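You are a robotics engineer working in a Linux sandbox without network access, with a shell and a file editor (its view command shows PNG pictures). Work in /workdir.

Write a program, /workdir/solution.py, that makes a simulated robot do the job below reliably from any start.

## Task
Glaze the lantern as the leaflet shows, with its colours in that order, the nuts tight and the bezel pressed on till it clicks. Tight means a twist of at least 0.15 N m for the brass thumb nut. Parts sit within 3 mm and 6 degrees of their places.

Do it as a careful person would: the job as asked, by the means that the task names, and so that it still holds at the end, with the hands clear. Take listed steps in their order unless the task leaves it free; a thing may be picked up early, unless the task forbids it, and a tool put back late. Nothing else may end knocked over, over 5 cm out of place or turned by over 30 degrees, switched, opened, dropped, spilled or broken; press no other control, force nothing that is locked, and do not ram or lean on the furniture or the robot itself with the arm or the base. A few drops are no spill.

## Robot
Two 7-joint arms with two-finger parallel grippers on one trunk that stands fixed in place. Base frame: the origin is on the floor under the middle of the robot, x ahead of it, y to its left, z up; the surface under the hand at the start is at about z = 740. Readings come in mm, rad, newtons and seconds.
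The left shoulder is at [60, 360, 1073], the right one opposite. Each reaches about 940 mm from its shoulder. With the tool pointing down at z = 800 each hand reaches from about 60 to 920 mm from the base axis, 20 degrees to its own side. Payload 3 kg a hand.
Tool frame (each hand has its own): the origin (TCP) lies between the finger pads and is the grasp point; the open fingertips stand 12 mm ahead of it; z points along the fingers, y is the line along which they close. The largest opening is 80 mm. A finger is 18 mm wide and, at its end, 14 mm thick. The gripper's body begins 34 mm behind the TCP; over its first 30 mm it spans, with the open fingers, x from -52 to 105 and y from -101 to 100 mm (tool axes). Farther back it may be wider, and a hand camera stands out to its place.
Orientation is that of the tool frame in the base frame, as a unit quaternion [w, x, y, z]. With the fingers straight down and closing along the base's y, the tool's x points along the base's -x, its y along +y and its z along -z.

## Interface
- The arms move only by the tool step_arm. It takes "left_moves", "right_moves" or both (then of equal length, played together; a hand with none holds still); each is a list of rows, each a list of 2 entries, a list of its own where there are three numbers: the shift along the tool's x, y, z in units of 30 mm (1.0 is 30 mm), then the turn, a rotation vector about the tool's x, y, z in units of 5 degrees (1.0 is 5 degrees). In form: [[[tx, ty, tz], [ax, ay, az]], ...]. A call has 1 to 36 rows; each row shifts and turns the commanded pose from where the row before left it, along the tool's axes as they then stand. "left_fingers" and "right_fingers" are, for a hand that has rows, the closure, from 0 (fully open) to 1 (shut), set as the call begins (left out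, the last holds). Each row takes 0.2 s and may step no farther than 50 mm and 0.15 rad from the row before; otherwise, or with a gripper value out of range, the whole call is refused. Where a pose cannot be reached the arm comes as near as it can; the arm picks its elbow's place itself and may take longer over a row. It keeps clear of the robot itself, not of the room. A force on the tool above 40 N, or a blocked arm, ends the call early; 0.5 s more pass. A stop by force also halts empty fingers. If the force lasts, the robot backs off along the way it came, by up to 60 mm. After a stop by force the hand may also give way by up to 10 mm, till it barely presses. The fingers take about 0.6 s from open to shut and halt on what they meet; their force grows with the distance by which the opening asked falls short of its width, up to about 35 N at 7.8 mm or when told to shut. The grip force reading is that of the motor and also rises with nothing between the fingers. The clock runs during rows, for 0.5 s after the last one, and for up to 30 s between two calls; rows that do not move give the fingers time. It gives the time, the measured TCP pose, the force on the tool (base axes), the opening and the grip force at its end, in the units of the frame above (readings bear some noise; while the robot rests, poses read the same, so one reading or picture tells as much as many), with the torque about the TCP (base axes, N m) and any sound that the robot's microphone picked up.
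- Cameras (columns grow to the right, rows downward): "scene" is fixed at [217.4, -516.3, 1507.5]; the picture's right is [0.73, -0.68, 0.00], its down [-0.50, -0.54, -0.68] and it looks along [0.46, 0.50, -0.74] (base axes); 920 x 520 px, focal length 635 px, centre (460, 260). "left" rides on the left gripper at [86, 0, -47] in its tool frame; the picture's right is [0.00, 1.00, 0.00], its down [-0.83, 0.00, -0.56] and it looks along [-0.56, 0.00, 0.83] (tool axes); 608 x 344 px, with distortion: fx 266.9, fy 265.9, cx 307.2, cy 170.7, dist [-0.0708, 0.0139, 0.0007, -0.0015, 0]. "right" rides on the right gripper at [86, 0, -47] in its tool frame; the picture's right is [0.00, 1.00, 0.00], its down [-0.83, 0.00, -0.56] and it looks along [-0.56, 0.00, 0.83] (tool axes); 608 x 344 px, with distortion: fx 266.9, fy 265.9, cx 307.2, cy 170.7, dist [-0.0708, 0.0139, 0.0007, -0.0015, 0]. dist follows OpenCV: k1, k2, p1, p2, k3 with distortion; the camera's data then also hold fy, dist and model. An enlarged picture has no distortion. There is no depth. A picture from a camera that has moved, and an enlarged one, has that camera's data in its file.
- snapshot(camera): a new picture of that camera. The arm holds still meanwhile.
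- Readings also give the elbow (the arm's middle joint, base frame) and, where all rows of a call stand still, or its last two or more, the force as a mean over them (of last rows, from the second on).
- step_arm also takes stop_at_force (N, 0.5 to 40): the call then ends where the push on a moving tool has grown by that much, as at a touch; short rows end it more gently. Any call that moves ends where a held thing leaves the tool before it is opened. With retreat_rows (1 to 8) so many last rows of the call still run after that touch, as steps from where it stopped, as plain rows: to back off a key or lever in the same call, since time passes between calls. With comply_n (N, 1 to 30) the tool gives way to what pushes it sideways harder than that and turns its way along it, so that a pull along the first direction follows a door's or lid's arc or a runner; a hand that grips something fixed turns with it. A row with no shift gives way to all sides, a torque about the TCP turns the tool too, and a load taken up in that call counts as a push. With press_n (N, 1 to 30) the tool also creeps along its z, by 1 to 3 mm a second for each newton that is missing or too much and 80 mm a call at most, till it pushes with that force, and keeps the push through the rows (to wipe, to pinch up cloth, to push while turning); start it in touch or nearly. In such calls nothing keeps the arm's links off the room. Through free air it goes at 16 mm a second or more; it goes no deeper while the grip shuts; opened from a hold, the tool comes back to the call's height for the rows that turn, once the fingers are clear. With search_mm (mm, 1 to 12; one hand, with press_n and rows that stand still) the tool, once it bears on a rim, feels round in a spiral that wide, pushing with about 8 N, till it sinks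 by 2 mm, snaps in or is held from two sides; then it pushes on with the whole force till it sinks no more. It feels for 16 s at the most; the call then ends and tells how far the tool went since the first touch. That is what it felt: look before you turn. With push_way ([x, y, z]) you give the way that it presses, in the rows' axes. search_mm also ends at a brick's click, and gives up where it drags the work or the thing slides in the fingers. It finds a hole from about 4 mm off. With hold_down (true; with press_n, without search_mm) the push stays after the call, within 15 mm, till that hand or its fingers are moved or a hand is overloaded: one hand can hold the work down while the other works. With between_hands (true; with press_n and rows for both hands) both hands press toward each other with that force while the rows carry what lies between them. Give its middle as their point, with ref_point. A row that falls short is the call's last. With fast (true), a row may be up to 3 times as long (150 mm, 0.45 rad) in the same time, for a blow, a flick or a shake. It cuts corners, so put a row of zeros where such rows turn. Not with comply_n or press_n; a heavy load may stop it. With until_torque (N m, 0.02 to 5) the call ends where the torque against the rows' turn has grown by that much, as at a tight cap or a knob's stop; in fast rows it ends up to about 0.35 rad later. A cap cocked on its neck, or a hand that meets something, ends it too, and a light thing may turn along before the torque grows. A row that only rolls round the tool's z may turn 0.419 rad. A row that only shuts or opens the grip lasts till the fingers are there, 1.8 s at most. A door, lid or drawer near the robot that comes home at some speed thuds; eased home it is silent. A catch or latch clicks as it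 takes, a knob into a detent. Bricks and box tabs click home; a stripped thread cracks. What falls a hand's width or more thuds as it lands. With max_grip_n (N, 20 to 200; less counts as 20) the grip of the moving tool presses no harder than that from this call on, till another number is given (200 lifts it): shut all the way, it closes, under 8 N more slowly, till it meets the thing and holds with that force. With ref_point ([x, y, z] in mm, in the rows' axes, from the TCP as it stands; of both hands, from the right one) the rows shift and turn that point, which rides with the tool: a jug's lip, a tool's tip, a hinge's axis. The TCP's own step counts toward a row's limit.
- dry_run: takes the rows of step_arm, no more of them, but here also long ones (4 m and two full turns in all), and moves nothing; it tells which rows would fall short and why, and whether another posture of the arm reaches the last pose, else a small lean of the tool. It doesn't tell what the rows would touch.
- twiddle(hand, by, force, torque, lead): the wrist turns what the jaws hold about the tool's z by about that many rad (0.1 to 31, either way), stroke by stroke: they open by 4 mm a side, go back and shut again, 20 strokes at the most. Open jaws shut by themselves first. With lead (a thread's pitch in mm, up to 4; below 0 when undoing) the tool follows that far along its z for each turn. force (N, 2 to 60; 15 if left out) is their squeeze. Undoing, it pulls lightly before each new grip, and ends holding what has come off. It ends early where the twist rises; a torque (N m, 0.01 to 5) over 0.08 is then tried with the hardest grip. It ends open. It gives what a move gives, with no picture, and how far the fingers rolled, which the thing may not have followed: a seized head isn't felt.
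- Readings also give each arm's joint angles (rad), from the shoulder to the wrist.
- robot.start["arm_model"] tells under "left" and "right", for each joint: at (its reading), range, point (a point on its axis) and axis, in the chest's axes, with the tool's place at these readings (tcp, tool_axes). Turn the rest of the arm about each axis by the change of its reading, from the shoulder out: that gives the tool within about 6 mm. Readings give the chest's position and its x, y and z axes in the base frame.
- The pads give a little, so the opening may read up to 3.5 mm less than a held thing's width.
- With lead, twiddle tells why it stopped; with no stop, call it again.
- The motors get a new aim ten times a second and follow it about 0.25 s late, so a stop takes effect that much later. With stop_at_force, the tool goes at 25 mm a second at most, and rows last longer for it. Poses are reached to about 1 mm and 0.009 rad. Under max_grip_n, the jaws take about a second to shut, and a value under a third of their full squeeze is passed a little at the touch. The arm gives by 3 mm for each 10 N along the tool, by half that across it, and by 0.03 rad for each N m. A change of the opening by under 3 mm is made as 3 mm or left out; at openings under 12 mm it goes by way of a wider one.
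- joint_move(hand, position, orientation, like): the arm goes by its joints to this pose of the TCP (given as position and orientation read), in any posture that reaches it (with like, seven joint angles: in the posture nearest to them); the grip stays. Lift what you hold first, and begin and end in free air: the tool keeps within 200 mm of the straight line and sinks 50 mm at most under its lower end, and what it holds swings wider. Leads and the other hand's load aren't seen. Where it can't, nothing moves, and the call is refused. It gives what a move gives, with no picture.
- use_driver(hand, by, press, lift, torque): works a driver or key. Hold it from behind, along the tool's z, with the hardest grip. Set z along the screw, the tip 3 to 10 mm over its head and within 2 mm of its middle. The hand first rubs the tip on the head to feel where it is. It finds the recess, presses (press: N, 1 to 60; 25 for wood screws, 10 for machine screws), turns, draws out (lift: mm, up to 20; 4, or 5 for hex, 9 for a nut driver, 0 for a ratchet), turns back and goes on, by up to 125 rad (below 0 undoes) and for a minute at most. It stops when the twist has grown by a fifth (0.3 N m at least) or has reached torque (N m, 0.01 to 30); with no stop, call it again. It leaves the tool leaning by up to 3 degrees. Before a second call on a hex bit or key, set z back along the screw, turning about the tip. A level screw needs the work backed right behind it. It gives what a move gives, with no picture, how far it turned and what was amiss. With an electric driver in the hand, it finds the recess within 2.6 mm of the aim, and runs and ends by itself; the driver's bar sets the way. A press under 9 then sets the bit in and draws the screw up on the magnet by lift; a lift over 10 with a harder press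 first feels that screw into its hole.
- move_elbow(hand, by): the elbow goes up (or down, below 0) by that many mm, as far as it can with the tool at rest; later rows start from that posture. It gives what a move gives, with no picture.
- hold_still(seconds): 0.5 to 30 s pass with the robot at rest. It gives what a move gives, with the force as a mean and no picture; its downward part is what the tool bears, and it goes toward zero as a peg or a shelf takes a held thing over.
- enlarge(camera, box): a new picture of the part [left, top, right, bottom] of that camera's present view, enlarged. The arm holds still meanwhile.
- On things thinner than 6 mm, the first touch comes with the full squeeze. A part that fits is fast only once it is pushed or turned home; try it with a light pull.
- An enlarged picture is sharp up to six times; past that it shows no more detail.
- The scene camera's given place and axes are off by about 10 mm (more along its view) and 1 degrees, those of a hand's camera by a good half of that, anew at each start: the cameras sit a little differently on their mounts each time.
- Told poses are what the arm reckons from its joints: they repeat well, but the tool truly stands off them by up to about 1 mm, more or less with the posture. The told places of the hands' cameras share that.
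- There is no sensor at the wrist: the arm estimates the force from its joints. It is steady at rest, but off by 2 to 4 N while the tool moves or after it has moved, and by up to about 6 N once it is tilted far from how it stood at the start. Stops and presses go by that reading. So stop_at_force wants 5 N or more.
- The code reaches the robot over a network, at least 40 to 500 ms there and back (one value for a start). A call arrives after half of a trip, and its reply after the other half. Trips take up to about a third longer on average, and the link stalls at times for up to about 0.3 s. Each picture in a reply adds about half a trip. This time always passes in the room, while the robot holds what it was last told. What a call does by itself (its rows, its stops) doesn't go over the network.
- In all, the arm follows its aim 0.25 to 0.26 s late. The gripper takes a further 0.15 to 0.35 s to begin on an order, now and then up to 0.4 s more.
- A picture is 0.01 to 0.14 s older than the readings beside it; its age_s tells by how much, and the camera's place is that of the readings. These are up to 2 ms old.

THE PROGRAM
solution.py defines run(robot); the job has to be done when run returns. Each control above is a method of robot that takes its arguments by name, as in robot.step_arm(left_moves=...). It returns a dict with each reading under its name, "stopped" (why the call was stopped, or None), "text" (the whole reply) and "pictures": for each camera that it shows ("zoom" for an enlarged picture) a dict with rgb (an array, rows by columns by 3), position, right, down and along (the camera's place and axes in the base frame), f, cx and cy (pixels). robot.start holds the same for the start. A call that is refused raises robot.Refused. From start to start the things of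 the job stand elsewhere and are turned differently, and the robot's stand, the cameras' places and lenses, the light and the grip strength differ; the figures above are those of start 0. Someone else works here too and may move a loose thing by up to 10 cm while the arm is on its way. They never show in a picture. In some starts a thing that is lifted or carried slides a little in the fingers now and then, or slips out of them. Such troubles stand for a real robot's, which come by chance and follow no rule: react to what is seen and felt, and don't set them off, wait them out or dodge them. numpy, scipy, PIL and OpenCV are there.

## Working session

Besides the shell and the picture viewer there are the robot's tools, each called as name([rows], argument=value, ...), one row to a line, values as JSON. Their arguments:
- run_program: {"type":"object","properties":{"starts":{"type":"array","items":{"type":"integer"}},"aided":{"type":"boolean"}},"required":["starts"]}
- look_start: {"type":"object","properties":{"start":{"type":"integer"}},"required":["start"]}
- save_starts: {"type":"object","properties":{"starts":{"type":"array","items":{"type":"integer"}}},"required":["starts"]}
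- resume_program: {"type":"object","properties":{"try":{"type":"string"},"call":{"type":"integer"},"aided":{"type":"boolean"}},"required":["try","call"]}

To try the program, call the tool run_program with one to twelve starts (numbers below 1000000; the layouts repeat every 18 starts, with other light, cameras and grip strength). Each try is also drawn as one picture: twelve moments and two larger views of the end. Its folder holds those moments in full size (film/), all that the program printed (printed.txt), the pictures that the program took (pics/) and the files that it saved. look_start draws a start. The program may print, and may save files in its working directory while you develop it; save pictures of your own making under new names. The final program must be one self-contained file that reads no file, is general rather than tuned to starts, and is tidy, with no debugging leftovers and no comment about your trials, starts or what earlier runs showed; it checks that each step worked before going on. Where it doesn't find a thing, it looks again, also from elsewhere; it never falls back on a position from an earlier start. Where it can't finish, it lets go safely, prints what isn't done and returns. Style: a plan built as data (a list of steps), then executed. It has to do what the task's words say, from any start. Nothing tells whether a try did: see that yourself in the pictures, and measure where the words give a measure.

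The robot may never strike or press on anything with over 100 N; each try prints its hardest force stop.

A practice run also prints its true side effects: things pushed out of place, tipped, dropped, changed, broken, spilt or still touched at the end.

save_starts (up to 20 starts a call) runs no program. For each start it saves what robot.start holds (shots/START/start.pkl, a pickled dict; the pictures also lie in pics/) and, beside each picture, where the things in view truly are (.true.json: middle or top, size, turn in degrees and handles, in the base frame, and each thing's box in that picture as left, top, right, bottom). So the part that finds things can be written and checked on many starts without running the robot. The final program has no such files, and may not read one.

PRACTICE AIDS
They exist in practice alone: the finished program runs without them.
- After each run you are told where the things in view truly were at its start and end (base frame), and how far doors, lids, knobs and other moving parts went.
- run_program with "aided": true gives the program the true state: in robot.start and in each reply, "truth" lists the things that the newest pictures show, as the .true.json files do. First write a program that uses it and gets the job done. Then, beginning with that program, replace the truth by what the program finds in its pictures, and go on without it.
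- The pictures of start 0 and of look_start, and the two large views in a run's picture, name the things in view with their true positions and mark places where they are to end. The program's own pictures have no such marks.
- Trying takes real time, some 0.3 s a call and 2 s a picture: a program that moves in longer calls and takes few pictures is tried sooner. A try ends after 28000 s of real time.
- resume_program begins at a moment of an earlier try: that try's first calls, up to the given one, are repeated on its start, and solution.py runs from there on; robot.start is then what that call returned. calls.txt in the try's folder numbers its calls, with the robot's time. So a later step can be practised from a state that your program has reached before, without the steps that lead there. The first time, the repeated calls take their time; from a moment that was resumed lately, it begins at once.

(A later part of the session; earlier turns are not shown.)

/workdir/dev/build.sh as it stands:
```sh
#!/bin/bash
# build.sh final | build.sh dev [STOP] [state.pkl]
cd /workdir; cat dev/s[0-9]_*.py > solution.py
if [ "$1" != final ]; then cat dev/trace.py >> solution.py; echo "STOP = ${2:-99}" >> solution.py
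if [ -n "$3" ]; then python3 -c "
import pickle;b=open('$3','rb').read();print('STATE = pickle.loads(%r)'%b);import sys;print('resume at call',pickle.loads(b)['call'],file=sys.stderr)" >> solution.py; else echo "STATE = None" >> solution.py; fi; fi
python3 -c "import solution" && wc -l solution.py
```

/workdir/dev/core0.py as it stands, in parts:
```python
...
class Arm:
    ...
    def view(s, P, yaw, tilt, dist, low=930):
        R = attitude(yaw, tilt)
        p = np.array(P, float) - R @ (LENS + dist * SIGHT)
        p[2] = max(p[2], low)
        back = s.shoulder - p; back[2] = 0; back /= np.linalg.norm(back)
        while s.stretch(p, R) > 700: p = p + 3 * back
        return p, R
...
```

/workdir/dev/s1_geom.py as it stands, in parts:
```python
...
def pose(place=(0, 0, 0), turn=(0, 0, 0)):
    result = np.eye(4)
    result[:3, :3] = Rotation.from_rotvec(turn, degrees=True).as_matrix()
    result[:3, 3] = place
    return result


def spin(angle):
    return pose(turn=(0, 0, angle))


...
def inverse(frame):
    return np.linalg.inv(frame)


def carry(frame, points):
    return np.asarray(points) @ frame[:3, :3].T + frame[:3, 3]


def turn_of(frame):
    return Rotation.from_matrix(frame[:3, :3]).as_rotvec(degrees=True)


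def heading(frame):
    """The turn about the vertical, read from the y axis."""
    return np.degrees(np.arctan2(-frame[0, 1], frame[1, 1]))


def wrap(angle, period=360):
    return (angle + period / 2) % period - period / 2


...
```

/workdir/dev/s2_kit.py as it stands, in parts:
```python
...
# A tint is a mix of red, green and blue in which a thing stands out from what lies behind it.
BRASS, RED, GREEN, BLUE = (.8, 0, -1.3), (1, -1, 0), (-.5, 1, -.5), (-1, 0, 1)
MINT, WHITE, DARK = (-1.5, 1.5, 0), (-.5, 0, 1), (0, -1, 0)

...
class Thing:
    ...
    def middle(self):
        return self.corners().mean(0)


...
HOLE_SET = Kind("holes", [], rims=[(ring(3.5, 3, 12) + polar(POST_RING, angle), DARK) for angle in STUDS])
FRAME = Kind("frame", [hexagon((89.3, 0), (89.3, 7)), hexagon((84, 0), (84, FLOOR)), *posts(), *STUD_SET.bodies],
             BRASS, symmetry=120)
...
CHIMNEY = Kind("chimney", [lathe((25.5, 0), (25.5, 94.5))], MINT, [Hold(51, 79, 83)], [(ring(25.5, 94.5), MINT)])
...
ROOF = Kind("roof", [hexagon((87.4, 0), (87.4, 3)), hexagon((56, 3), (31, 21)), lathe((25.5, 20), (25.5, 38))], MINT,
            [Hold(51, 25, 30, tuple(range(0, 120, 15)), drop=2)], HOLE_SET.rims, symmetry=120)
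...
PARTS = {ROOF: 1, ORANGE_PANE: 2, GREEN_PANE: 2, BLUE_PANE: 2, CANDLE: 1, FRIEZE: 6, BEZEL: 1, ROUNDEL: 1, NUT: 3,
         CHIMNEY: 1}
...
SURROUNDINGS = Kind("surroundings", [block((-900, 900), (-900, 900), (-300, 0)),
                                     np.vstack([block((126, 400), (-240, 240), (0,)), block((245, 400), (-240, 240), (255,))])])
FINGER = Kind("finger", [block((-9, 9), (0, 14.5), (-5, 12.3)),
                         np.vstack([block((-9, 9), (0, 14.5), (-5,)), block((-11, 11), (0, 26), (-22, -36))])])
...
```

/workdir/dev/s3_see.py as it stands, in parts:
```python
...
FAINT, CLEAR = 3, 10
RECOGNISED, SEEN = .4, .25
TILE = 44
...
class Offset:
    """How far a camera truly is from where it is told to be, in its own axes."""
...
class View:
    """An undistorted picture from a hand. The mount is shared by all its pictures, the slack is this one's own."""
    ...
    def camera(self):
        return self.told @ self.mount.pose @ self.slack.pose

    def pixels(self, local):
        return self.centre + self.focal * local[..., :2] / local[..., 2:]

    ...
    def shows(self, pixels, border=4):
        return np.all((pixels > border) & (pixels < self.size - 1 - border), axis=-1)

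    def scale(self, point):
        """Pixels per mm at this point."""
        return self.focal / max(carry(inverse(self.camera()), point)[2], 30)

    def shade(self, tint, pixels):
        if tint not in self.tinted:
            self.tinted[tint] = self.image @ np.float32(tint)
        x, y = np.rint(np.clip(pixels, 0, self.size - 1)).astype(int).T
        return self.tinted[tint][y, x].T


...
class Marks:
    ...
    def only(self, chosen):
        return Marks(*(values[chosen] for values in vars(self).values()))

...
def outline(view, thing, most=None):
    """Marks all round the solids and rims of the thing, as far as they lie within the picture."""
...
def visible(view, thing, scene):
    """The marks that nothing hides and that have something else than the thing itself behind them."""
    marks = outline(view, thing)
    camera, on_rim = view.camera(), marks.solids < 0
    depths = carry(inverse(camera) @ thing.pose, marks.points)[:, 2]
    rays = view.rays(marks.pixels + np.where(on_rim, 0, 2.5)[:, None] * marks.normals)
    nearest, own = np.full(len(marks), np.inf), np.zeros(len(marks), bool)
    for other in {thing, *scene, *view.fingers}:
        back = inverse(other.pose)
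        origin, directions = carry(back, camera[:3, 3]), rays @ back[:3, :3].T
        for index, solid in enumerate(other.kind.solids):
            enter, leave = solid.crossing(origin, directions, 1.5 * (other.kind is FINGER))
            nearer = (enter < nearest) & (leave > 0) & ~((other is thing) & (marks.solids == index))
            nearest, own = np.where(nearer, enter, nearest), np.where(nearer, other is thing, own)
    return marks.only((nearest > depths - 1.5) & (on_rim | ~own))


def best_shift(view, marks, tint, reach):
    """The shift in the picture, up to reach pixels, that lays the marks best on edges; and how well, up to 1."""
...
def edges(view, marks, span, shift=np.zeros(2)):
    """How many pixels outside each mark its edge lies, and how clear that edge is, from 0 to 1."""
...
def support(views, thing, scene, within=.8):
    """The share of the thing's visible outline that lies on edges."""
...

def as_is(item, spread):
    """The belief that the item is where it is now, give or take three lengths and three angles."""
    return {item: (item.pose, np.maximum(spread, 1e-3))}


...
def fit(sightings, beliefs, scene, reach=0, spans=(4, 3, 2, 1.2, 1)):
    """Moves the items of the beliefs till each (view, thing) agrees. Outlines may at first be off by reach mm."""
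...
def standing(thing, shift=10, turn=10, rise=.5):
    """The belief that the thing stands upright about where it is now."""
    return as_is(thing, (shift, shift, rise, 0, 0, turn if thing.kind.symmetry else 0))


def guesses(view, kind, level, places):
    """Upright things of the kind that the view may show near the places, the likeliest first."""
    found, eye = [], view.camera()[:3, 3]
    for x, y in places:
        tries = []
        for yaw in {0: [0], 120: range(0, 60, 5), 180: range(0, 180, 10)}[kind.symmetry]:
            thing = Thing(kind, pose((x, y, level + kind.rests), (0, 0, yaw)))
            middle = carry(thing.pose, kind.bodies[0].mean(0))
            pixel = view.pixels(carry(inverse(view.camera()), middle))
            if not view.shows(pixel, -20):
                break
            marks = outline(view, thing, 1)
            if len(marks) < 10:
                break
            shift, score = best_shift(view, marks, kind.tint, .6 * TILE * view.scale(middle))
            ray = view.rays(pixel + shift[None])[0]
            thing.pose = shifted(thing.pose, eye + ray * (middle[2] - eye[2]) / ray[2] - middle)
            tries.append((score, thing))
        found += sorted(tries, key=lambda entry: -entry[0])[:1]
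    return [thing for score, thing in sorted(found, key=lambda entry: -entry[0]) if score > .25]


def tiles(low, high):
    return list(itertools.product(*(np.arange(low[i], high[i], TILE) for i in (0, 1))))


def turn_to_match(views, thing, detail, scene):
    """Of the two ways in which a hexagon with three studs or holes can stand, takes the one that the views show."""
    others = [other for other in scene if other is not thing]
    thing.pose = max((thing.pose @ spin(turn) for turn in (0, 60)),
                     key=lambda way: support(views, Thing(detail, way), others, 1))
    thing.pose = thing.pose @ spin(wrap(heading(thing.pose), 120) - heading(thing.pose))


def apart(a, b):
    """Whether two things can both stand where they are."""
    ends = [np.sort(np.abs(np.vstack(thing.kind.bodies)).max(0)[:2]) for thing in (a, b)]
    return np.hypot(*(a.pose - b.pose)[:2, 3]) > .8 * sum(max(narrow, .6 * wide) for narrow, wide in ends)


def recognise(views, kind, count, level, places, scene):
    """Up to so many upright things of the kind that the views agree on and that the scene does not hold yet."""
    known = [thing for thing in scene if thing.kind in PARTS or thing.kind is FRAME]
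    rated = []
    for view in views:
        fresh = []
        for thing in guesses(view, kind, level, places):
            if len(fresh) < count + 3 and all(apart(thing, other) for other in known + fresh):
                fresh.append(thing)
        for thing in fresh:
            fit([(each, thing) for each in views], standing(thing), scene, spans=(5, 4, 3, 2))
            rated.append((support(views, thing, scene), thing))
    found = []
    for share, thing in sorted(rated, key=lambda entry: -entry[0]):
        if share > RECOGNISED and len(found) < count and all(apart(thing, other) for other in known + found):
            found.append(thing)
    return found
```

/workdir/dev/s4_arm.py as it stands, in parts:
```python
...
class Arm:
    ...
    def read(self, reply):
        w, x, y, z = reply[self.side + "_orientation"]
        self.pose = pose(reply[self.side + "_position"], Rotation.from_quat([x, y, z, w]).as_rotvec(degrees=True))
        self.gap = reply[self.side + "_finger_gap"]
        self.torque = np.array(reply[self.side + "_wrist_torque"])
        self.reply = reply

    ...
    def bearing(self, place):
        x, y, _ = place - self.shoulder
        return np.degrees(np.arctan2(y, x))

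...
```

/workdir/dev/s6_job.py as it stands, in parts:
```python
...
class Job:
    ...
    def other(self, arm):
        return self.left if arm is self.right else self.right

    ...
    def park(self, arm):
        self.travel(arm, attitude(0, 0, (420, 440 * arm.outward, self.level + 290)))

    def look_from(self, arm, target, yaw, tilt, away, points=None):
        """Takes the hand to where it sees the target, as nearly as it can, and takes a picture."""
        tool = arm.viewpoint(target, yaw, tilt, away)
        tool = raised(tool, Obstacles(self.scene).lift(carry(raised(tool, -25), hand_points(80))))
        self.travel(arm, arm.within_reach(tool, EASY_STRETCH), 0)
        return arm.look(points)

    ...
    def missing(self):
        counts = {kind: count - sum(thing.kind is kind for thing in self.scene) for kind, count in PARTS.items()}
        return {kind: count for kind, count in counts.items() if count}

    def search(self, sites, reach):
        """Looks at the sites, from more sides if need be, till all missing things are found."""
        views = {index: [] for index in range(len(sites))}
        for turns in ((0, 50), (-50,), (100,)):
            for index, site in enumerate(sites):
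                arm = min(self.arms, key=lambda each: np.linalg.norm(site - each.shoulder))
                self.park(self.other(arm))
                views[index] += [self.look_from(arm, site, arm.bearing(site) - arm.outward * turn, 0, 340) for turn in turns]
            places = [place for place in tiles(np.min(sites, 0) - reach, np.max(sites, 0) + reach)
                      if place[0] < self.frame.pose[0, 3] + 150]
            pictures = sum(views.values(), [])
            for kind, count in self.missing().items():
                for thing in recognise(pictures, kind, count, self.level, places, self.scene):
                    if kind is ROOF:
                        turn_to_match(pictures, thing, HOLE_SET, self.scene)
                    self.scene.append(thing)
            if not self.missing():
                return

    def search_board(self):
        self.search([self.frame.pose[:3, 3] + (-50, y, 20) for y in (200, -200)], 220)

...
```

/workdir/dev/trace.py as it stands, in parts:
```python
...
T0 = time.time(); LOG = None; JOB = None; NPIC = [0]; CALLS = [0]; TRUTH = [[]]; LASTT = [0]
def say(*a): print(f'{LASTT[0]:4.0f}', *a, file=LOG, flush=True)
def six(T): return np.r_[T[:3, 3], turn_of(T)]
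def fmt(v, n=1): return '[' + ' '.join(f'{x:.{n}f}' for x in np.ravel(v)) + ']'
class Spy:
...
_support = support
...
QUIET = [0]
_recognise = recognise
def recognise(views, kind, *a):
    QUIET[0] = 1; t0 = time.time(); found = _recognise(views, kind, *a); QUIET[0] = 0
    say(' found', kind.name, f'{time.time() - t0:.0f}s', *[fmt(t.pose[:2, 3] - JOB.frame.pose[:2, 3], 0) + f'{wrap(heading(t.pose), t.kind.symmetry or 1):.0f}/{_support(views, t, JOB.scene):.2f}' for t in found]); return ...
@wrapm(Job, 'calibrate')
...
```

View /tmp/a.png

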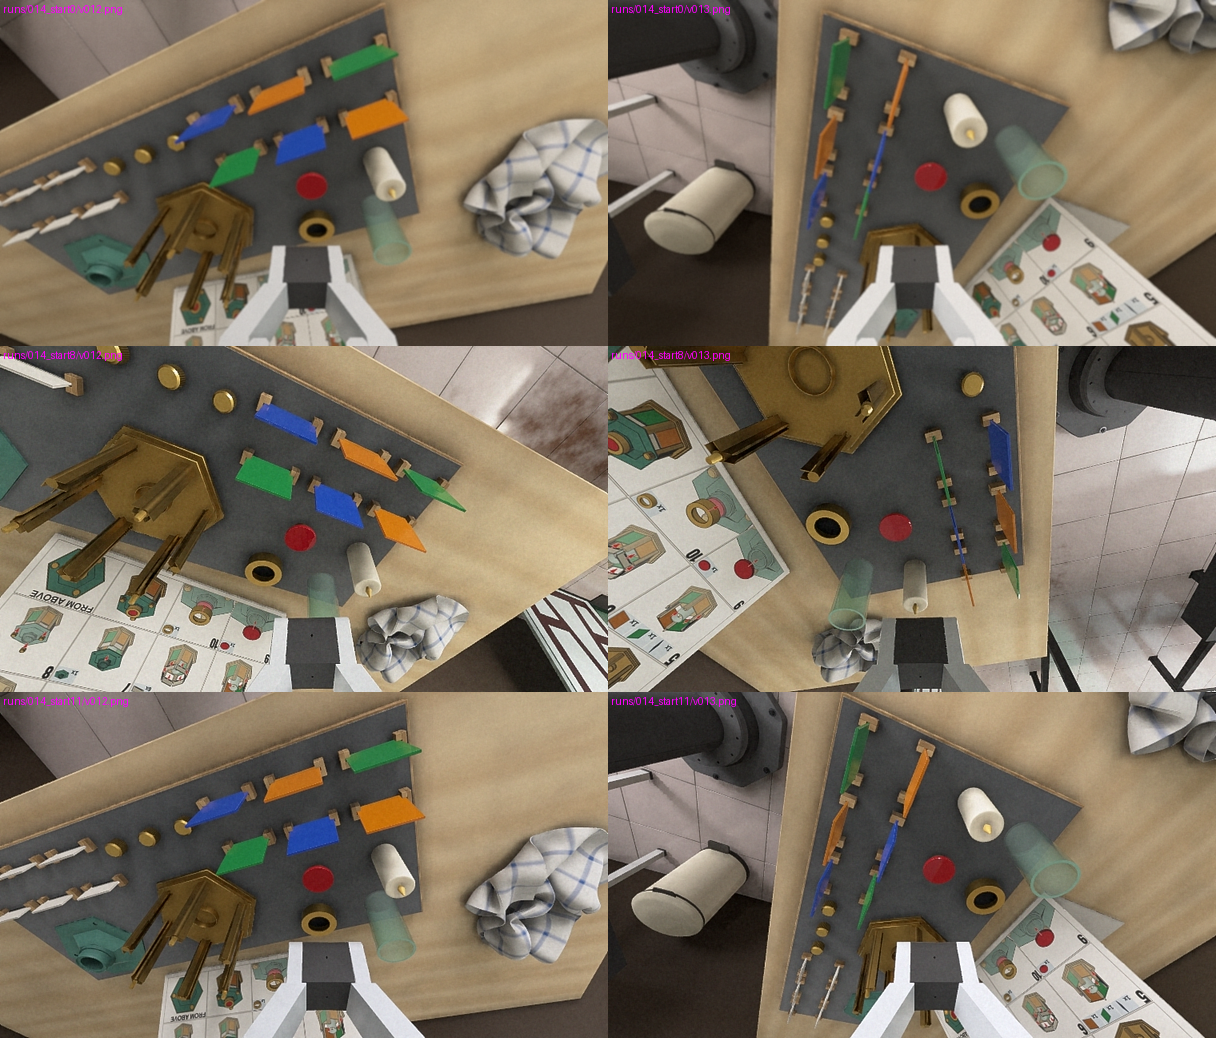

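```bash
cd /workdir; cat > dev/off.py <<'EOF'
import sys, glob, pickle, time, os
exec(''.join(open(f).read() for f in sorted(glob.glob('/workdir/dev/s[0-9]_*.py'))))
OFFS = {0: (0, 1, 4, 6, 7, 9), -50: (2, 3, 15), -100: (5, 10), -150: (8, 16), 50: (11, 12, 14, 17, 13)}
def FS(s): return np.array([770. + 50 * (s % 18 == 13), -100 + [k for k in OFFS if s % 18 in OFFS[k]][0], 760])
def six(T): return np.r_[T[:3, 3], turn_of(T)]
def fmt(v, n=1): return '[' + ' '.join(f'{x:.{n}f}' for x in np.ravel(v)) + ']'
def fingers_at(tool, gap): return [Thing(FINGER, tool @ spin(a) @ pose((0, gap / 2, 0))) for a in (0, 180)]
KINDS = {k.name: k for k in list(globals().values()) if isinstance(k, Kind)}
def load(run, n, mounts=None):
    p = pickle.load(open(f'{run}/v{n:03d}.pkl', 'rb')); p['rgb'] = cv2.imread(f'{run}/v{n:03d}.png')[:, :, ::-1]
    v = View(p, mounts[p['side']] if mounts else Offset(p['mount']), fingers_at(p['tool'], p['gap']))
    v.rgb = p['rgb']; v.tool = p['tool']; v.name = f'{run}/{n}'; v.truth = p.get('truth'); v.side = p['side']; v.gap = p['gap']; v.other = p['other']
    v.scene = [Thing(KINDS[n], q, f) for n, q, f in p['scene']]; return v
def draw(v, things, scene, span=2.5):
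    im = v.rgb[:, :, ::-1].copy()
    for t in things:
        m = visible(v, t, scene); out, clear = edges(v, m, span)
        for q, c in zip(m.pixels, clear): cv2.circle(im, tuple(np.round(q).astype(int)), 0, (255, 0, 255) if c > .3 else (255, 255, 0), -1)
    cv2.putText(im, v.name[-28:], (4, 12), 0, .4, (0, 255, 255)); return im
def sheet(ims, path, cols=2):
    ims = list(ims)
    while len(ims) % cols: ims.append(0 * ims[0])
    cv2.imwrite(path, np.vstack([np.hstack(ims[i:i + cols]) for i in range(0, len(ims), cols)]))
EOF
cat > dev/t5.py <<'EOF'
exec(open('/workdir/dev/off.py').read())
ims=[]
for s in (0,8,11):
    vs=[load(f'runs/014_start{s}',n) for n in (12,13)]
    sc=vs[0].scene; F=sc[0].pose[:3,3]
    t=Thing(CHIMNEY,pose(F+(72,280,0)))
    fit([(v,t) for v in vs],standing(t),sc,spans=(5,4,3,2))
    print(s,fmt(t.pose[:3,3]-F),[round(support([v],t,sc),2) for v in vs])
    for v in vs:
        c=v.pixels(carry(inverse(v.camera()),t.middle())).astype(int)
        im=draw(v,[t],sc); ti=np.clip(128+3*(v.image@np.float32(MINT)),0,255).astype(np.uint8)
        crop=lambda a: cv2.resize(cv2.copyMakeBorder(a,60,60,60,60,0)[c[1]:c[1]+120,c[0]:c[0]+120],None,fx=2.5,fy=2.5,interpolation=cv2.INTER_NEAREST)
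        ims+=[crop(im),crop(cv2.cvtColor(ti,cv2.COLOR_GRAY2BGR))]
sheet(ims,'/tmp/a.png',4)
EOF
python3 dev/t5.py
```

```text
0 [70.9 279.5 2.0] [np.float64(0.33), np.float64(0.39)]
8 [73.5 281.8 0.3] [np.float64(0.07), np.float64(0.37)]
11 [71.7 280.3 1.3] [np.float64(0.37), np.float64(0.41)]
```

View /tmp/a.png

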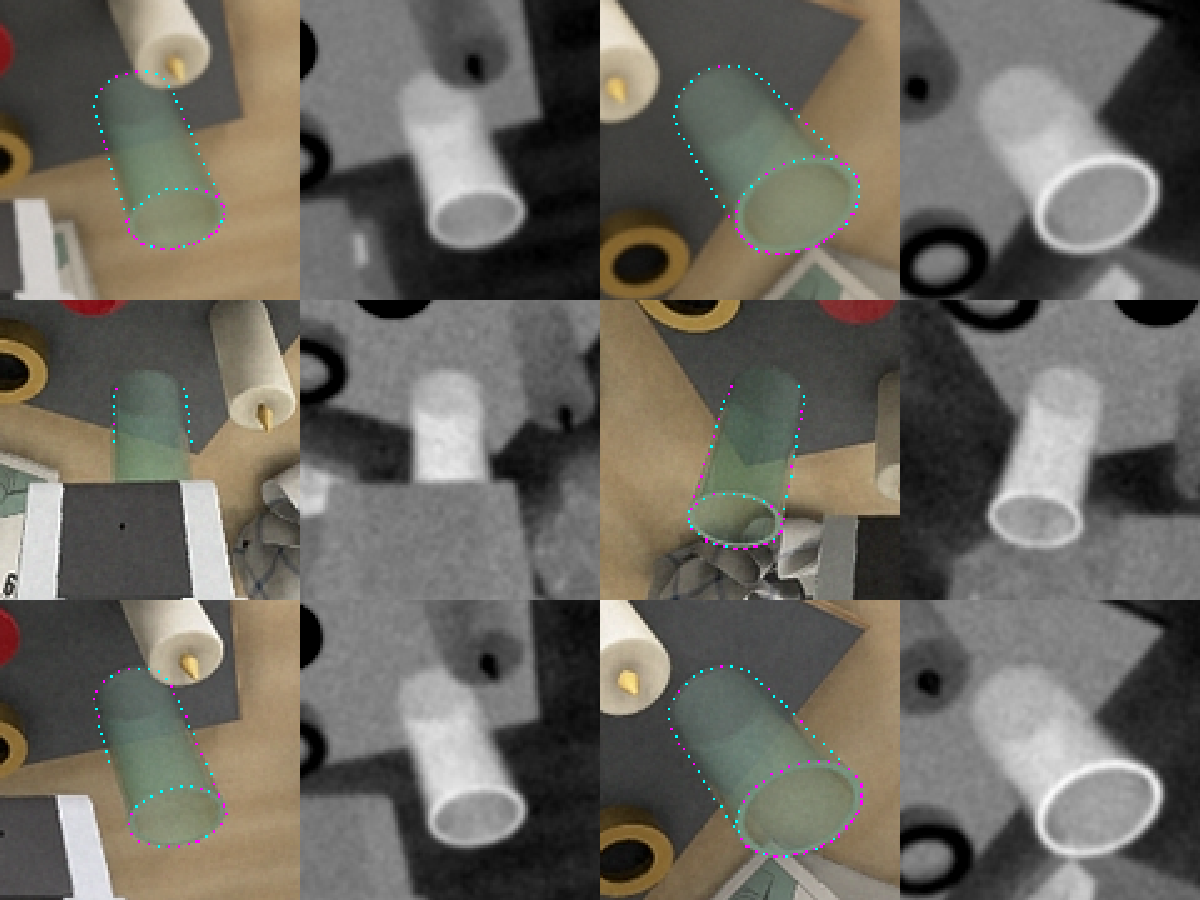

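```bash
cd /workdir; cat > dev/t6.py <<'EOF'
exec(open('/workdir/dev/off.py').read())
exec(open('/workdir/dev/layout.py').read()) if 0 else None
def contrast(view, thing, scene):
    marks = visible(view, thing, scene); marks = marks.only(marks.solids >= 0)
    step = max(2, 3 * view.scale(thing.pose[:3, 3]))
    inner = np.max([view.shade(thing.kind.tint, marks.pixels - k * step * marks.normals) for k in (.5, 1, 1.5)], 0)
    outer = view.shade(thing.kind.tint, marks.pixels + step * marks.normals)
    return np.tanh((inner - outer) / (2 * CLEAR)).sum() / max(len(marks), 12)
for s in map(int, sys.argv[1:]):
    vs=[load(f'runs/014_start{s}',n) for n in (12,13,14,15,16,17)]
    sc=vs[0].scene; F=sc[0].pose[:3,3]
    places=[p for p in tiles(F[:2]+(-270,-420),F[:2]+(150,420))]
    for kind,count in PARTS.items():
        rated=[]
        for v in (vs[0],vs[2]):
            fresh=[]
            for t in guesses(v,kind,F[2],places):
                if len(fresh)<count+3 and all(apart(t,o) for o in fresh+sc[:1]): fresh.append(t)
            for t in fresh:
                fit([(each,t) for each in vs],standing(t),sc,spans=(5,4,3,2))
                c=sorted([contrast(e,t,sc) for e in vs])[::-1]; u=sorted([support([e],t,sc) for e in vs])[::-1]
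                rated.append((c[1],c[2],u[1],support(vs,t,sc),t))
        rated.sort(key=lambda r:-r[0]-r[2]); keep=[]
        for r in rated:
            if all(apart(r[-1],o[-1]) for o in keep): keep.append(r)
        print(s,kind.name,' | '.join(('' if i<count else '*')+fmt((r[-1].pose[:2,3]-F[:2]),0)+fmt(r[:4],2) for i,r in enumerate(keep[:count+2]) if i>=count-2))
        sc=sc+[r[-1] for r in keep[:count]]
EOF
(python3 dev/t6.py 0 > /tmp/o0 &  python3 dev/t6.py 8 > /tmp/o8; wait); cat /tmp/o0 /tmp/o8
```

```text
0 roof [28 -244][0.98 0.98 0.63 0.63] | *[-134 230][0.31 0.29 0.03 0.04] | *[-139 78][0.22 0.20 0.07 0.04]
0 orange pane [-101 304][0.96 0.95 0.50 0.50] | [-166 214][0.96 0.90 0.49 0.40] | *[-105 180][0.43 0.30 0.22 0.18] | *[-204 103][0.52 0.50 0.05 0.07]
0 green pane [-101 125][0.96 0.91 0.68 0.59] | [-166 304][0.92 0.90 0.54 0.42] | *[-102 154][0.61 0.54 0.22 0.18] | *[-167 341][0.32 0.19 0.15 0.12]
0 blue pane [-101 215][0.97 0.94 0.62 0.61] | [-165 125][0.96 0.93 0.58 0.53] | *[-100 126][0.88 0.84 0.28 0.23] | *[-166 304][0.82 0.54 0.30 0.32]
0 candle [-21 300][0.66 0.42 0.47 0.47] | *[-181 125][0.43 0.39 0.23 0.14] | *[106 33][0.13 0.02 0.09 0.07]
0 frieze [-165 -214][0.99 0.90 0.59 0.57] | [-165 -305][0.97 0.95 0.49 0.48] | *[-165 -178][0.72 0.71 0.45 0.37] | *[-166 139][0.60 0.52 0.35 0.32]
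0 bezel [72 175][0.97 0.95 0.46 0.41] | *[-77 313][0.26 0.17 0.11 0.07] | *[-133 -319][0.22 0.05 0.05 0.04]
0 roundel [-21 200][1.00 1.00 0.70 0.68] | *[-89 293][0.48 0.34 0.17 0.10] | *[48 334][0.39 0.00 0.06 0.04]
0 nut [-150 55][0.98 0.97 0.57 0.46] | [-150 0][0.98 0.98 0.55 0.51] | *[-158 229][0.58 0.23 0.07 0.13] | *[-160 182][0.55 0.13 0.04 0.09]
0 chimney [71 279][0.81 0.73 0.38 0.32] | *[-77 104][0.31 0.28 0.08 0.05] | *[-110 148][0.30 0.19 0.02 0.02]
8 roof [27 -246][0.97 0.97 0.63 0.58] | *[54 289][0.19 0.12 0.15 0.06] | *[-131 250][0.21 0.10 0.02 0.02]
8 orange pane [-99 304][0.96 0.88 0.65 0.51] | [-165 215][0.96 0.88 0.61 0.57] | *[-168 181][0.61 0.41 0.17 0.14] | *[-130 124][0.48 0.22 0.17 0.11]
8 green pane [-165 305][0.93 0.72 0.70 0.57] | [-101 125][0.94 0.87 0.60 0.42] | *[-125 84][0.29 0.15 0.21 0.12] | *[-162 339][0.38 0.35 0.08 0.20]
8 blue pane [-165 125][0.96 0.93 0.63 0.46] | [-100 215][0.97 0.92 0.55 0.52] | *[-101 125][0.88 0.74 0.45 0.36] | *[-165 305][0.82 0.74 0.33 0.36]
8 candle [-19 299][0.59 0.29 0.59 0.52] | *[-183 85][0.41 0.31 0.13 0.10] | *[-264 211][0.17 0.05 0.19 0.10]
8 frieze [-100 -305][0.99 0.93 0.69 0.54] | [-165 -125][0.97 0.93 0.67 0.54] | *[-165 137][0.72 0.52 0.39 0.28] | *[-249 192][0.36 0.08 0.34 0.22]
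8 bezel [72 172][0.96 0.96 0.57 0.52] | *[-4 230][0.56 0.10 0.21 0.08] | *[-227 80][0.52 0.23 0.20 0.10]
8 roundel [-20 199][1.00 1.00 0.75 0.71] | *[-86 317][0.88 0.32 0.18 0.20] | *[-165 253][0.36 0.24 0.09 0.07]
8 nut [-150 55][0.98 0.97 0.47 0.41] | [-149 -55][0.98 0.98 0.47 0.38] | *[-157 208][0.50 0.18 0.20 0.17] | *[-100 159][0.44 0.37 0.22 0.27]
8 chimney [-124 100][0.42 0.18 0.11 0.06] | *[-77 136][0.33 0.32 0.13 0.11] | *[26 -188][0.40 0.26 0.05 0.06]
```

```bash
cd /workdir; python3 - <<'EOF'
import re
def sub(f, a, b):
    s = open(f).read(); assert s.count(a) == 1, (f, a, s.count(a)); open(f, 'w').write(s.replace(a, b))
sub('dev/s2_kit.py', "(-.5, 1, -.5), (-1, 0, 1)\nMINT, WHITE, DARK = (-1.5, 1.5, 0), (-.5, 0, 1), (0, -1, 0)", "(-.5, 1, -.5), (-.3, -.7, 1)\nMINT, WHITE, DARK = (-1.5, 1.5, 0), (-.2, 0, 1), (0, -1, 0)")
sub('dev/s3_see.py', "RECOGNISED, SEEN = .4, .25", "RECOGNISED, SEEN = .72, .25")
sub('dev/s3_see.py', "    for other in {thing, *scene, *view.fingers}:\n", "    for other in {thing, *view.fingers, *(each for each in scene if each.kind is not SURROUNDINGS)}:\n")
sub('dev/s3_see.py', '''def as_is(item, spread):''', '''def contrast(view, thing, scene):
    """How well the thing stands out from what lies round it, up to 1."""
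    marks, step = visible(view, thing, scene), max(2, 3 * view.scale(thing.pose[:3, 3]))
    marks = marks.only(marks.solids >= 0)
    outer, *inner = (view.shade(thing.kind.tint, marks.pixels + out * step * marks.normals) for out in (1, -.5, -1, -1.5))
    return np.tanh((np.max(inner, 0) - outer) / (2 * CLEAR)).sum() / max(len(marks), 12)


def as_is(item, spread):''')
sub('dev/s3_see.py', '''    for x, y in places:
        tries = []
        for yaw in {0: [0], 120: range(0, 60, 5), 180: range(0, 180, 10)}[kind.symmetry]:
            thing = Thing(kind, pose((x, y, level + kind.rests), (0, 0, yaw)))
            middle = carry(thing.pose, kind.bodies[0].mean(0))
            pixel = view.pixels(carry(inverse(view.camera()), middle))
            if not view.shows(pixel, -20):
                break
            marks = outline(view, thing, 1)
            if len(marks) < 10:
                break
            shift, score = best_shift(view, marks, kind.tint, .6 * TILE * view.scale(middle))
''', '''    patch = np.array(list(itertools.product(np.linspace(-1, 1, 25), repeat=2)))
    for x, y in places:
        middle = np.array([x, y, level + kind.rests + kind.bodies[0][:, 2].mean()])
        pixel, reach = view.pixels(carry(inverse(view.camera()), middle)), .6 * TILE * view.scale(middle)
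        shades = view.shade(kind.tint, pixel + patch * (reach + np.ptp(kind.bodies[0][:, 0]) / 2 * view.scale(middle)))
        if not view.shows(pixel, -20) or np.ptp(shades) < 2 * CLEAR:
            continue
        tries = []
        for yaw in {0: [0], 120: range(0, 60, 6), 180: range(0, 180, 12)}[kind.symmetry]:
            thing = Thing(kind, pose((x, y, level + kind.rests), (0, 0, yaw)))
            marks = outline(view, thing, 1)
            if len(marks) < 10:
                break
            shift, score = best_shift(view, marks, kind.tint, reach)
''')
s = open('dev/s3_see.py').read()
s = s[:s.index('def recognise(')] + '''def recognise(views, leads, count, scene):
    """Up to so many things that two views agree on and that the scene does not hold yet. Leads are lists of guesses."""
    known = [thing for thing in scene if thing.kind in PARTS or thing.kind is FRAME]
    rated = []
    for lead in leads:
        fresh = []
        for thing in lead:
            if len(fresh) < count + 3 and all(apart(thing, other) for other in known + fresh):
                fresh.append(thing)
        for thing in fresh:
            fit([(view, thing) for view in views], standing(thing), scene, spans=(5, 4, 3, 2))
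            shown, share = sorted(contrast(view, thing, scene) for view in views)[-2], support(views, thing, scene)
            if shown > RECOGNISED and share > SEEN:
                rated.append((shown + share, thing))
    found = []
    for _, thing in sorted(rated, key=lambda entry: -entry[0]):
        if len(found) < count and all(apart(thing, other) for other in known + found):
            found.append(thing)
    return found
'''
open('dev/s3_see.py', 'w').write(s)
s = open('dev/s6_job.py').read()
a, b = s.index('    def search(self'), s.index('    def search_board')
s = s[:a] + '''    def search(self, sites, reach):
        """Looks at the sites, from more sides if need be, till all missing things are found."""
        views = []
        for turns in ((-40, 10, 60), (-15, 100)):
            searched = []
            for site in sites:
                arm = min(self.arms, key=lambda each: np.linalg.norm(site - each.shoulder))
                self.park(self.other(arm))
                views += [self.look_from(arm, site, arm.bearing(site) - arm.outward * turn, 0, 340) for turn in turns]
                places = [place for place in tiles(site - reach, site + reach) if place[0] < self.frame.pose[0, 3] + 150]
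                searched += [(view, places) for view in views[-2:]]
            for kind, count in self.missing().items():
                leads = [guesses(view, kind, self.level, places) for view, places in searched]
                for thing in recognise(views, leads, count, self.scene):
                    if kind is ROOF:
                        turn_to_match(views, thing, HOLE_SET, self.scene)
                    self.scene.append(thing)
            if not self.missing():
                return

''' + s[b:]
open('dev/s6_job.py', 'w').write(s)
sub('dev/trace.py', '''def recognise(views, kind, *a):
    QUIET[0] = 1; t0 = time.time(); found = _recognise(views, kind, *a); QUIET[0] = 0
    say(' found', kind.name, f'{time.time() - t0:.0f}s', *[fmt(t.pose[:2, 3] - JOB.frame.pose[:2, 3], 0) + f'{wrap(heading(t.pose), t.kind.symmetry or 1):.0f}/{_support(views, t, JOB.scene):.2f}' for t in found]); return found''',
'''def recognise(views, *a):
    QUIET[0] = 1; found = _recognise(views, *a); QUIET[0] = 0
    say(' found', found and found[0].kind.name, f'wall {time.time() - T0:.0f}', *[fmt(t.pose[:2, 3] - JOB.frame.pose[:2, 3], 0) + f'{wrap(heading(t.pose), t.kind.symmetry or 1):.0f}/{sorted(contrast(v, t, JOB.scene) for v in views)[-2]:.2f}/{_support(views, t, JOB.scene):.2f}' for t in found]); return found''')
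EOF
cat > dev/t6.py <<'EOF'
exec(open('/workdir/dev/off.py').read())
for s in map(int, sys.argv[1:]):
    vs=[load(f'runs/014_start{s}',n) for n in (16,12,13,17,14,15)]
    sc=vs[0].scene[:2]; F=sc[0].pose[:3,3]
    searched=[(v,[p for p in tiles(F+(-50,y,0)-220,F+(-50,y,0)+220) if p[0]<F[0]+150]) for y,vv in ((200,vs[1:3]),(-200,vs[4:])) for v in vv]
    for kind,count in PARTS.items():
        t0=time.time()
        found=recognise(vs,[guesses(v,kind,F[2],p) for v,p in searched],count,sc)
        print(s,kind.name,f'{time.time()-t0:.0f}s',*[fmt(t.pose[:2,3]-F[:2],0)+f'{sorted(contrast(v, t, sc) for v in vs)[-2]:.2f}/{support(vs,t,sc):.2f}' for t in found])
        sc=sc+found
EOF
(python3 dev/t6.py 0 > /tmp/o0 &  python3 dev/t6.py 8 > /tmp/o8; wait); cat /tmp/o0 /tmp/o8
```

```text
0 roof 17s [29 -244]0.98/0.62
0 orange pane 16s [-101 304]0.96/0.53 [-166 214]0.96/0.39
0 green pane 7s [-100 125]0.94/0.48 [-166 303]0.92/0.44
0 blue pane 15s [-101 215]0.95/0.58 [-165 125]0.97/0.54
0 candle 3s [-21 300]0.92/0.58
0 frieze 14s [-165 -124]1.00/0.62 [-165 -214]1.00/0.54 [-100 -304]0.97/0.56 [-100 -214]1.00/0.50 [-165 -304]0.99/0.50 [-100 -124]0.99/0.49
0 bezel 3s [72 175]0.96/0.44
0 roundel 3s [-21 200]1.00/0.68
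0 nut 3s [-150 55]0.98/0.50 [-150 0]0.98/0.49 [-150 -54]0.99/0.43
0 chimney 3s [71 280]0.81/0.31
8 roof 18s [27 -246]0.97/0.58
8 orange pane 15s [-165 215]0.96/0.57 [-99 304]0.95/0.47
8 green pane 7s [-164 305]0.93/0.53 [-100 125]0.95/0.45
8 blue pane 15s [-165 125]0.96/0.46 [-100 215]0.92/0.46
8 candle 3s [-20 299]0.80/0.64
8 frieze 14s [-166 -304]0.99/0.68 [-165 -215]0.99/0.63 [-165 -125]1.00/0.61 [-100 -125]1.00/0.58 [-100 -215]1.00/0.53 [-100 -305]1.00/0.53
8 bezel 3s [73 174]0.97/0.50
8 roundel 2s [-20 199]1.00/0.71
8 nut 3s [-151 -0]0.99/0.47 [-150 55]0.98/0.44 [-149 -55]0.99/0.38
8 chimney 2s [72 279]0.81/0.33
```

```bash
cd /workdir; dev/build.sh dev
```

```text
1192 solution.py
```

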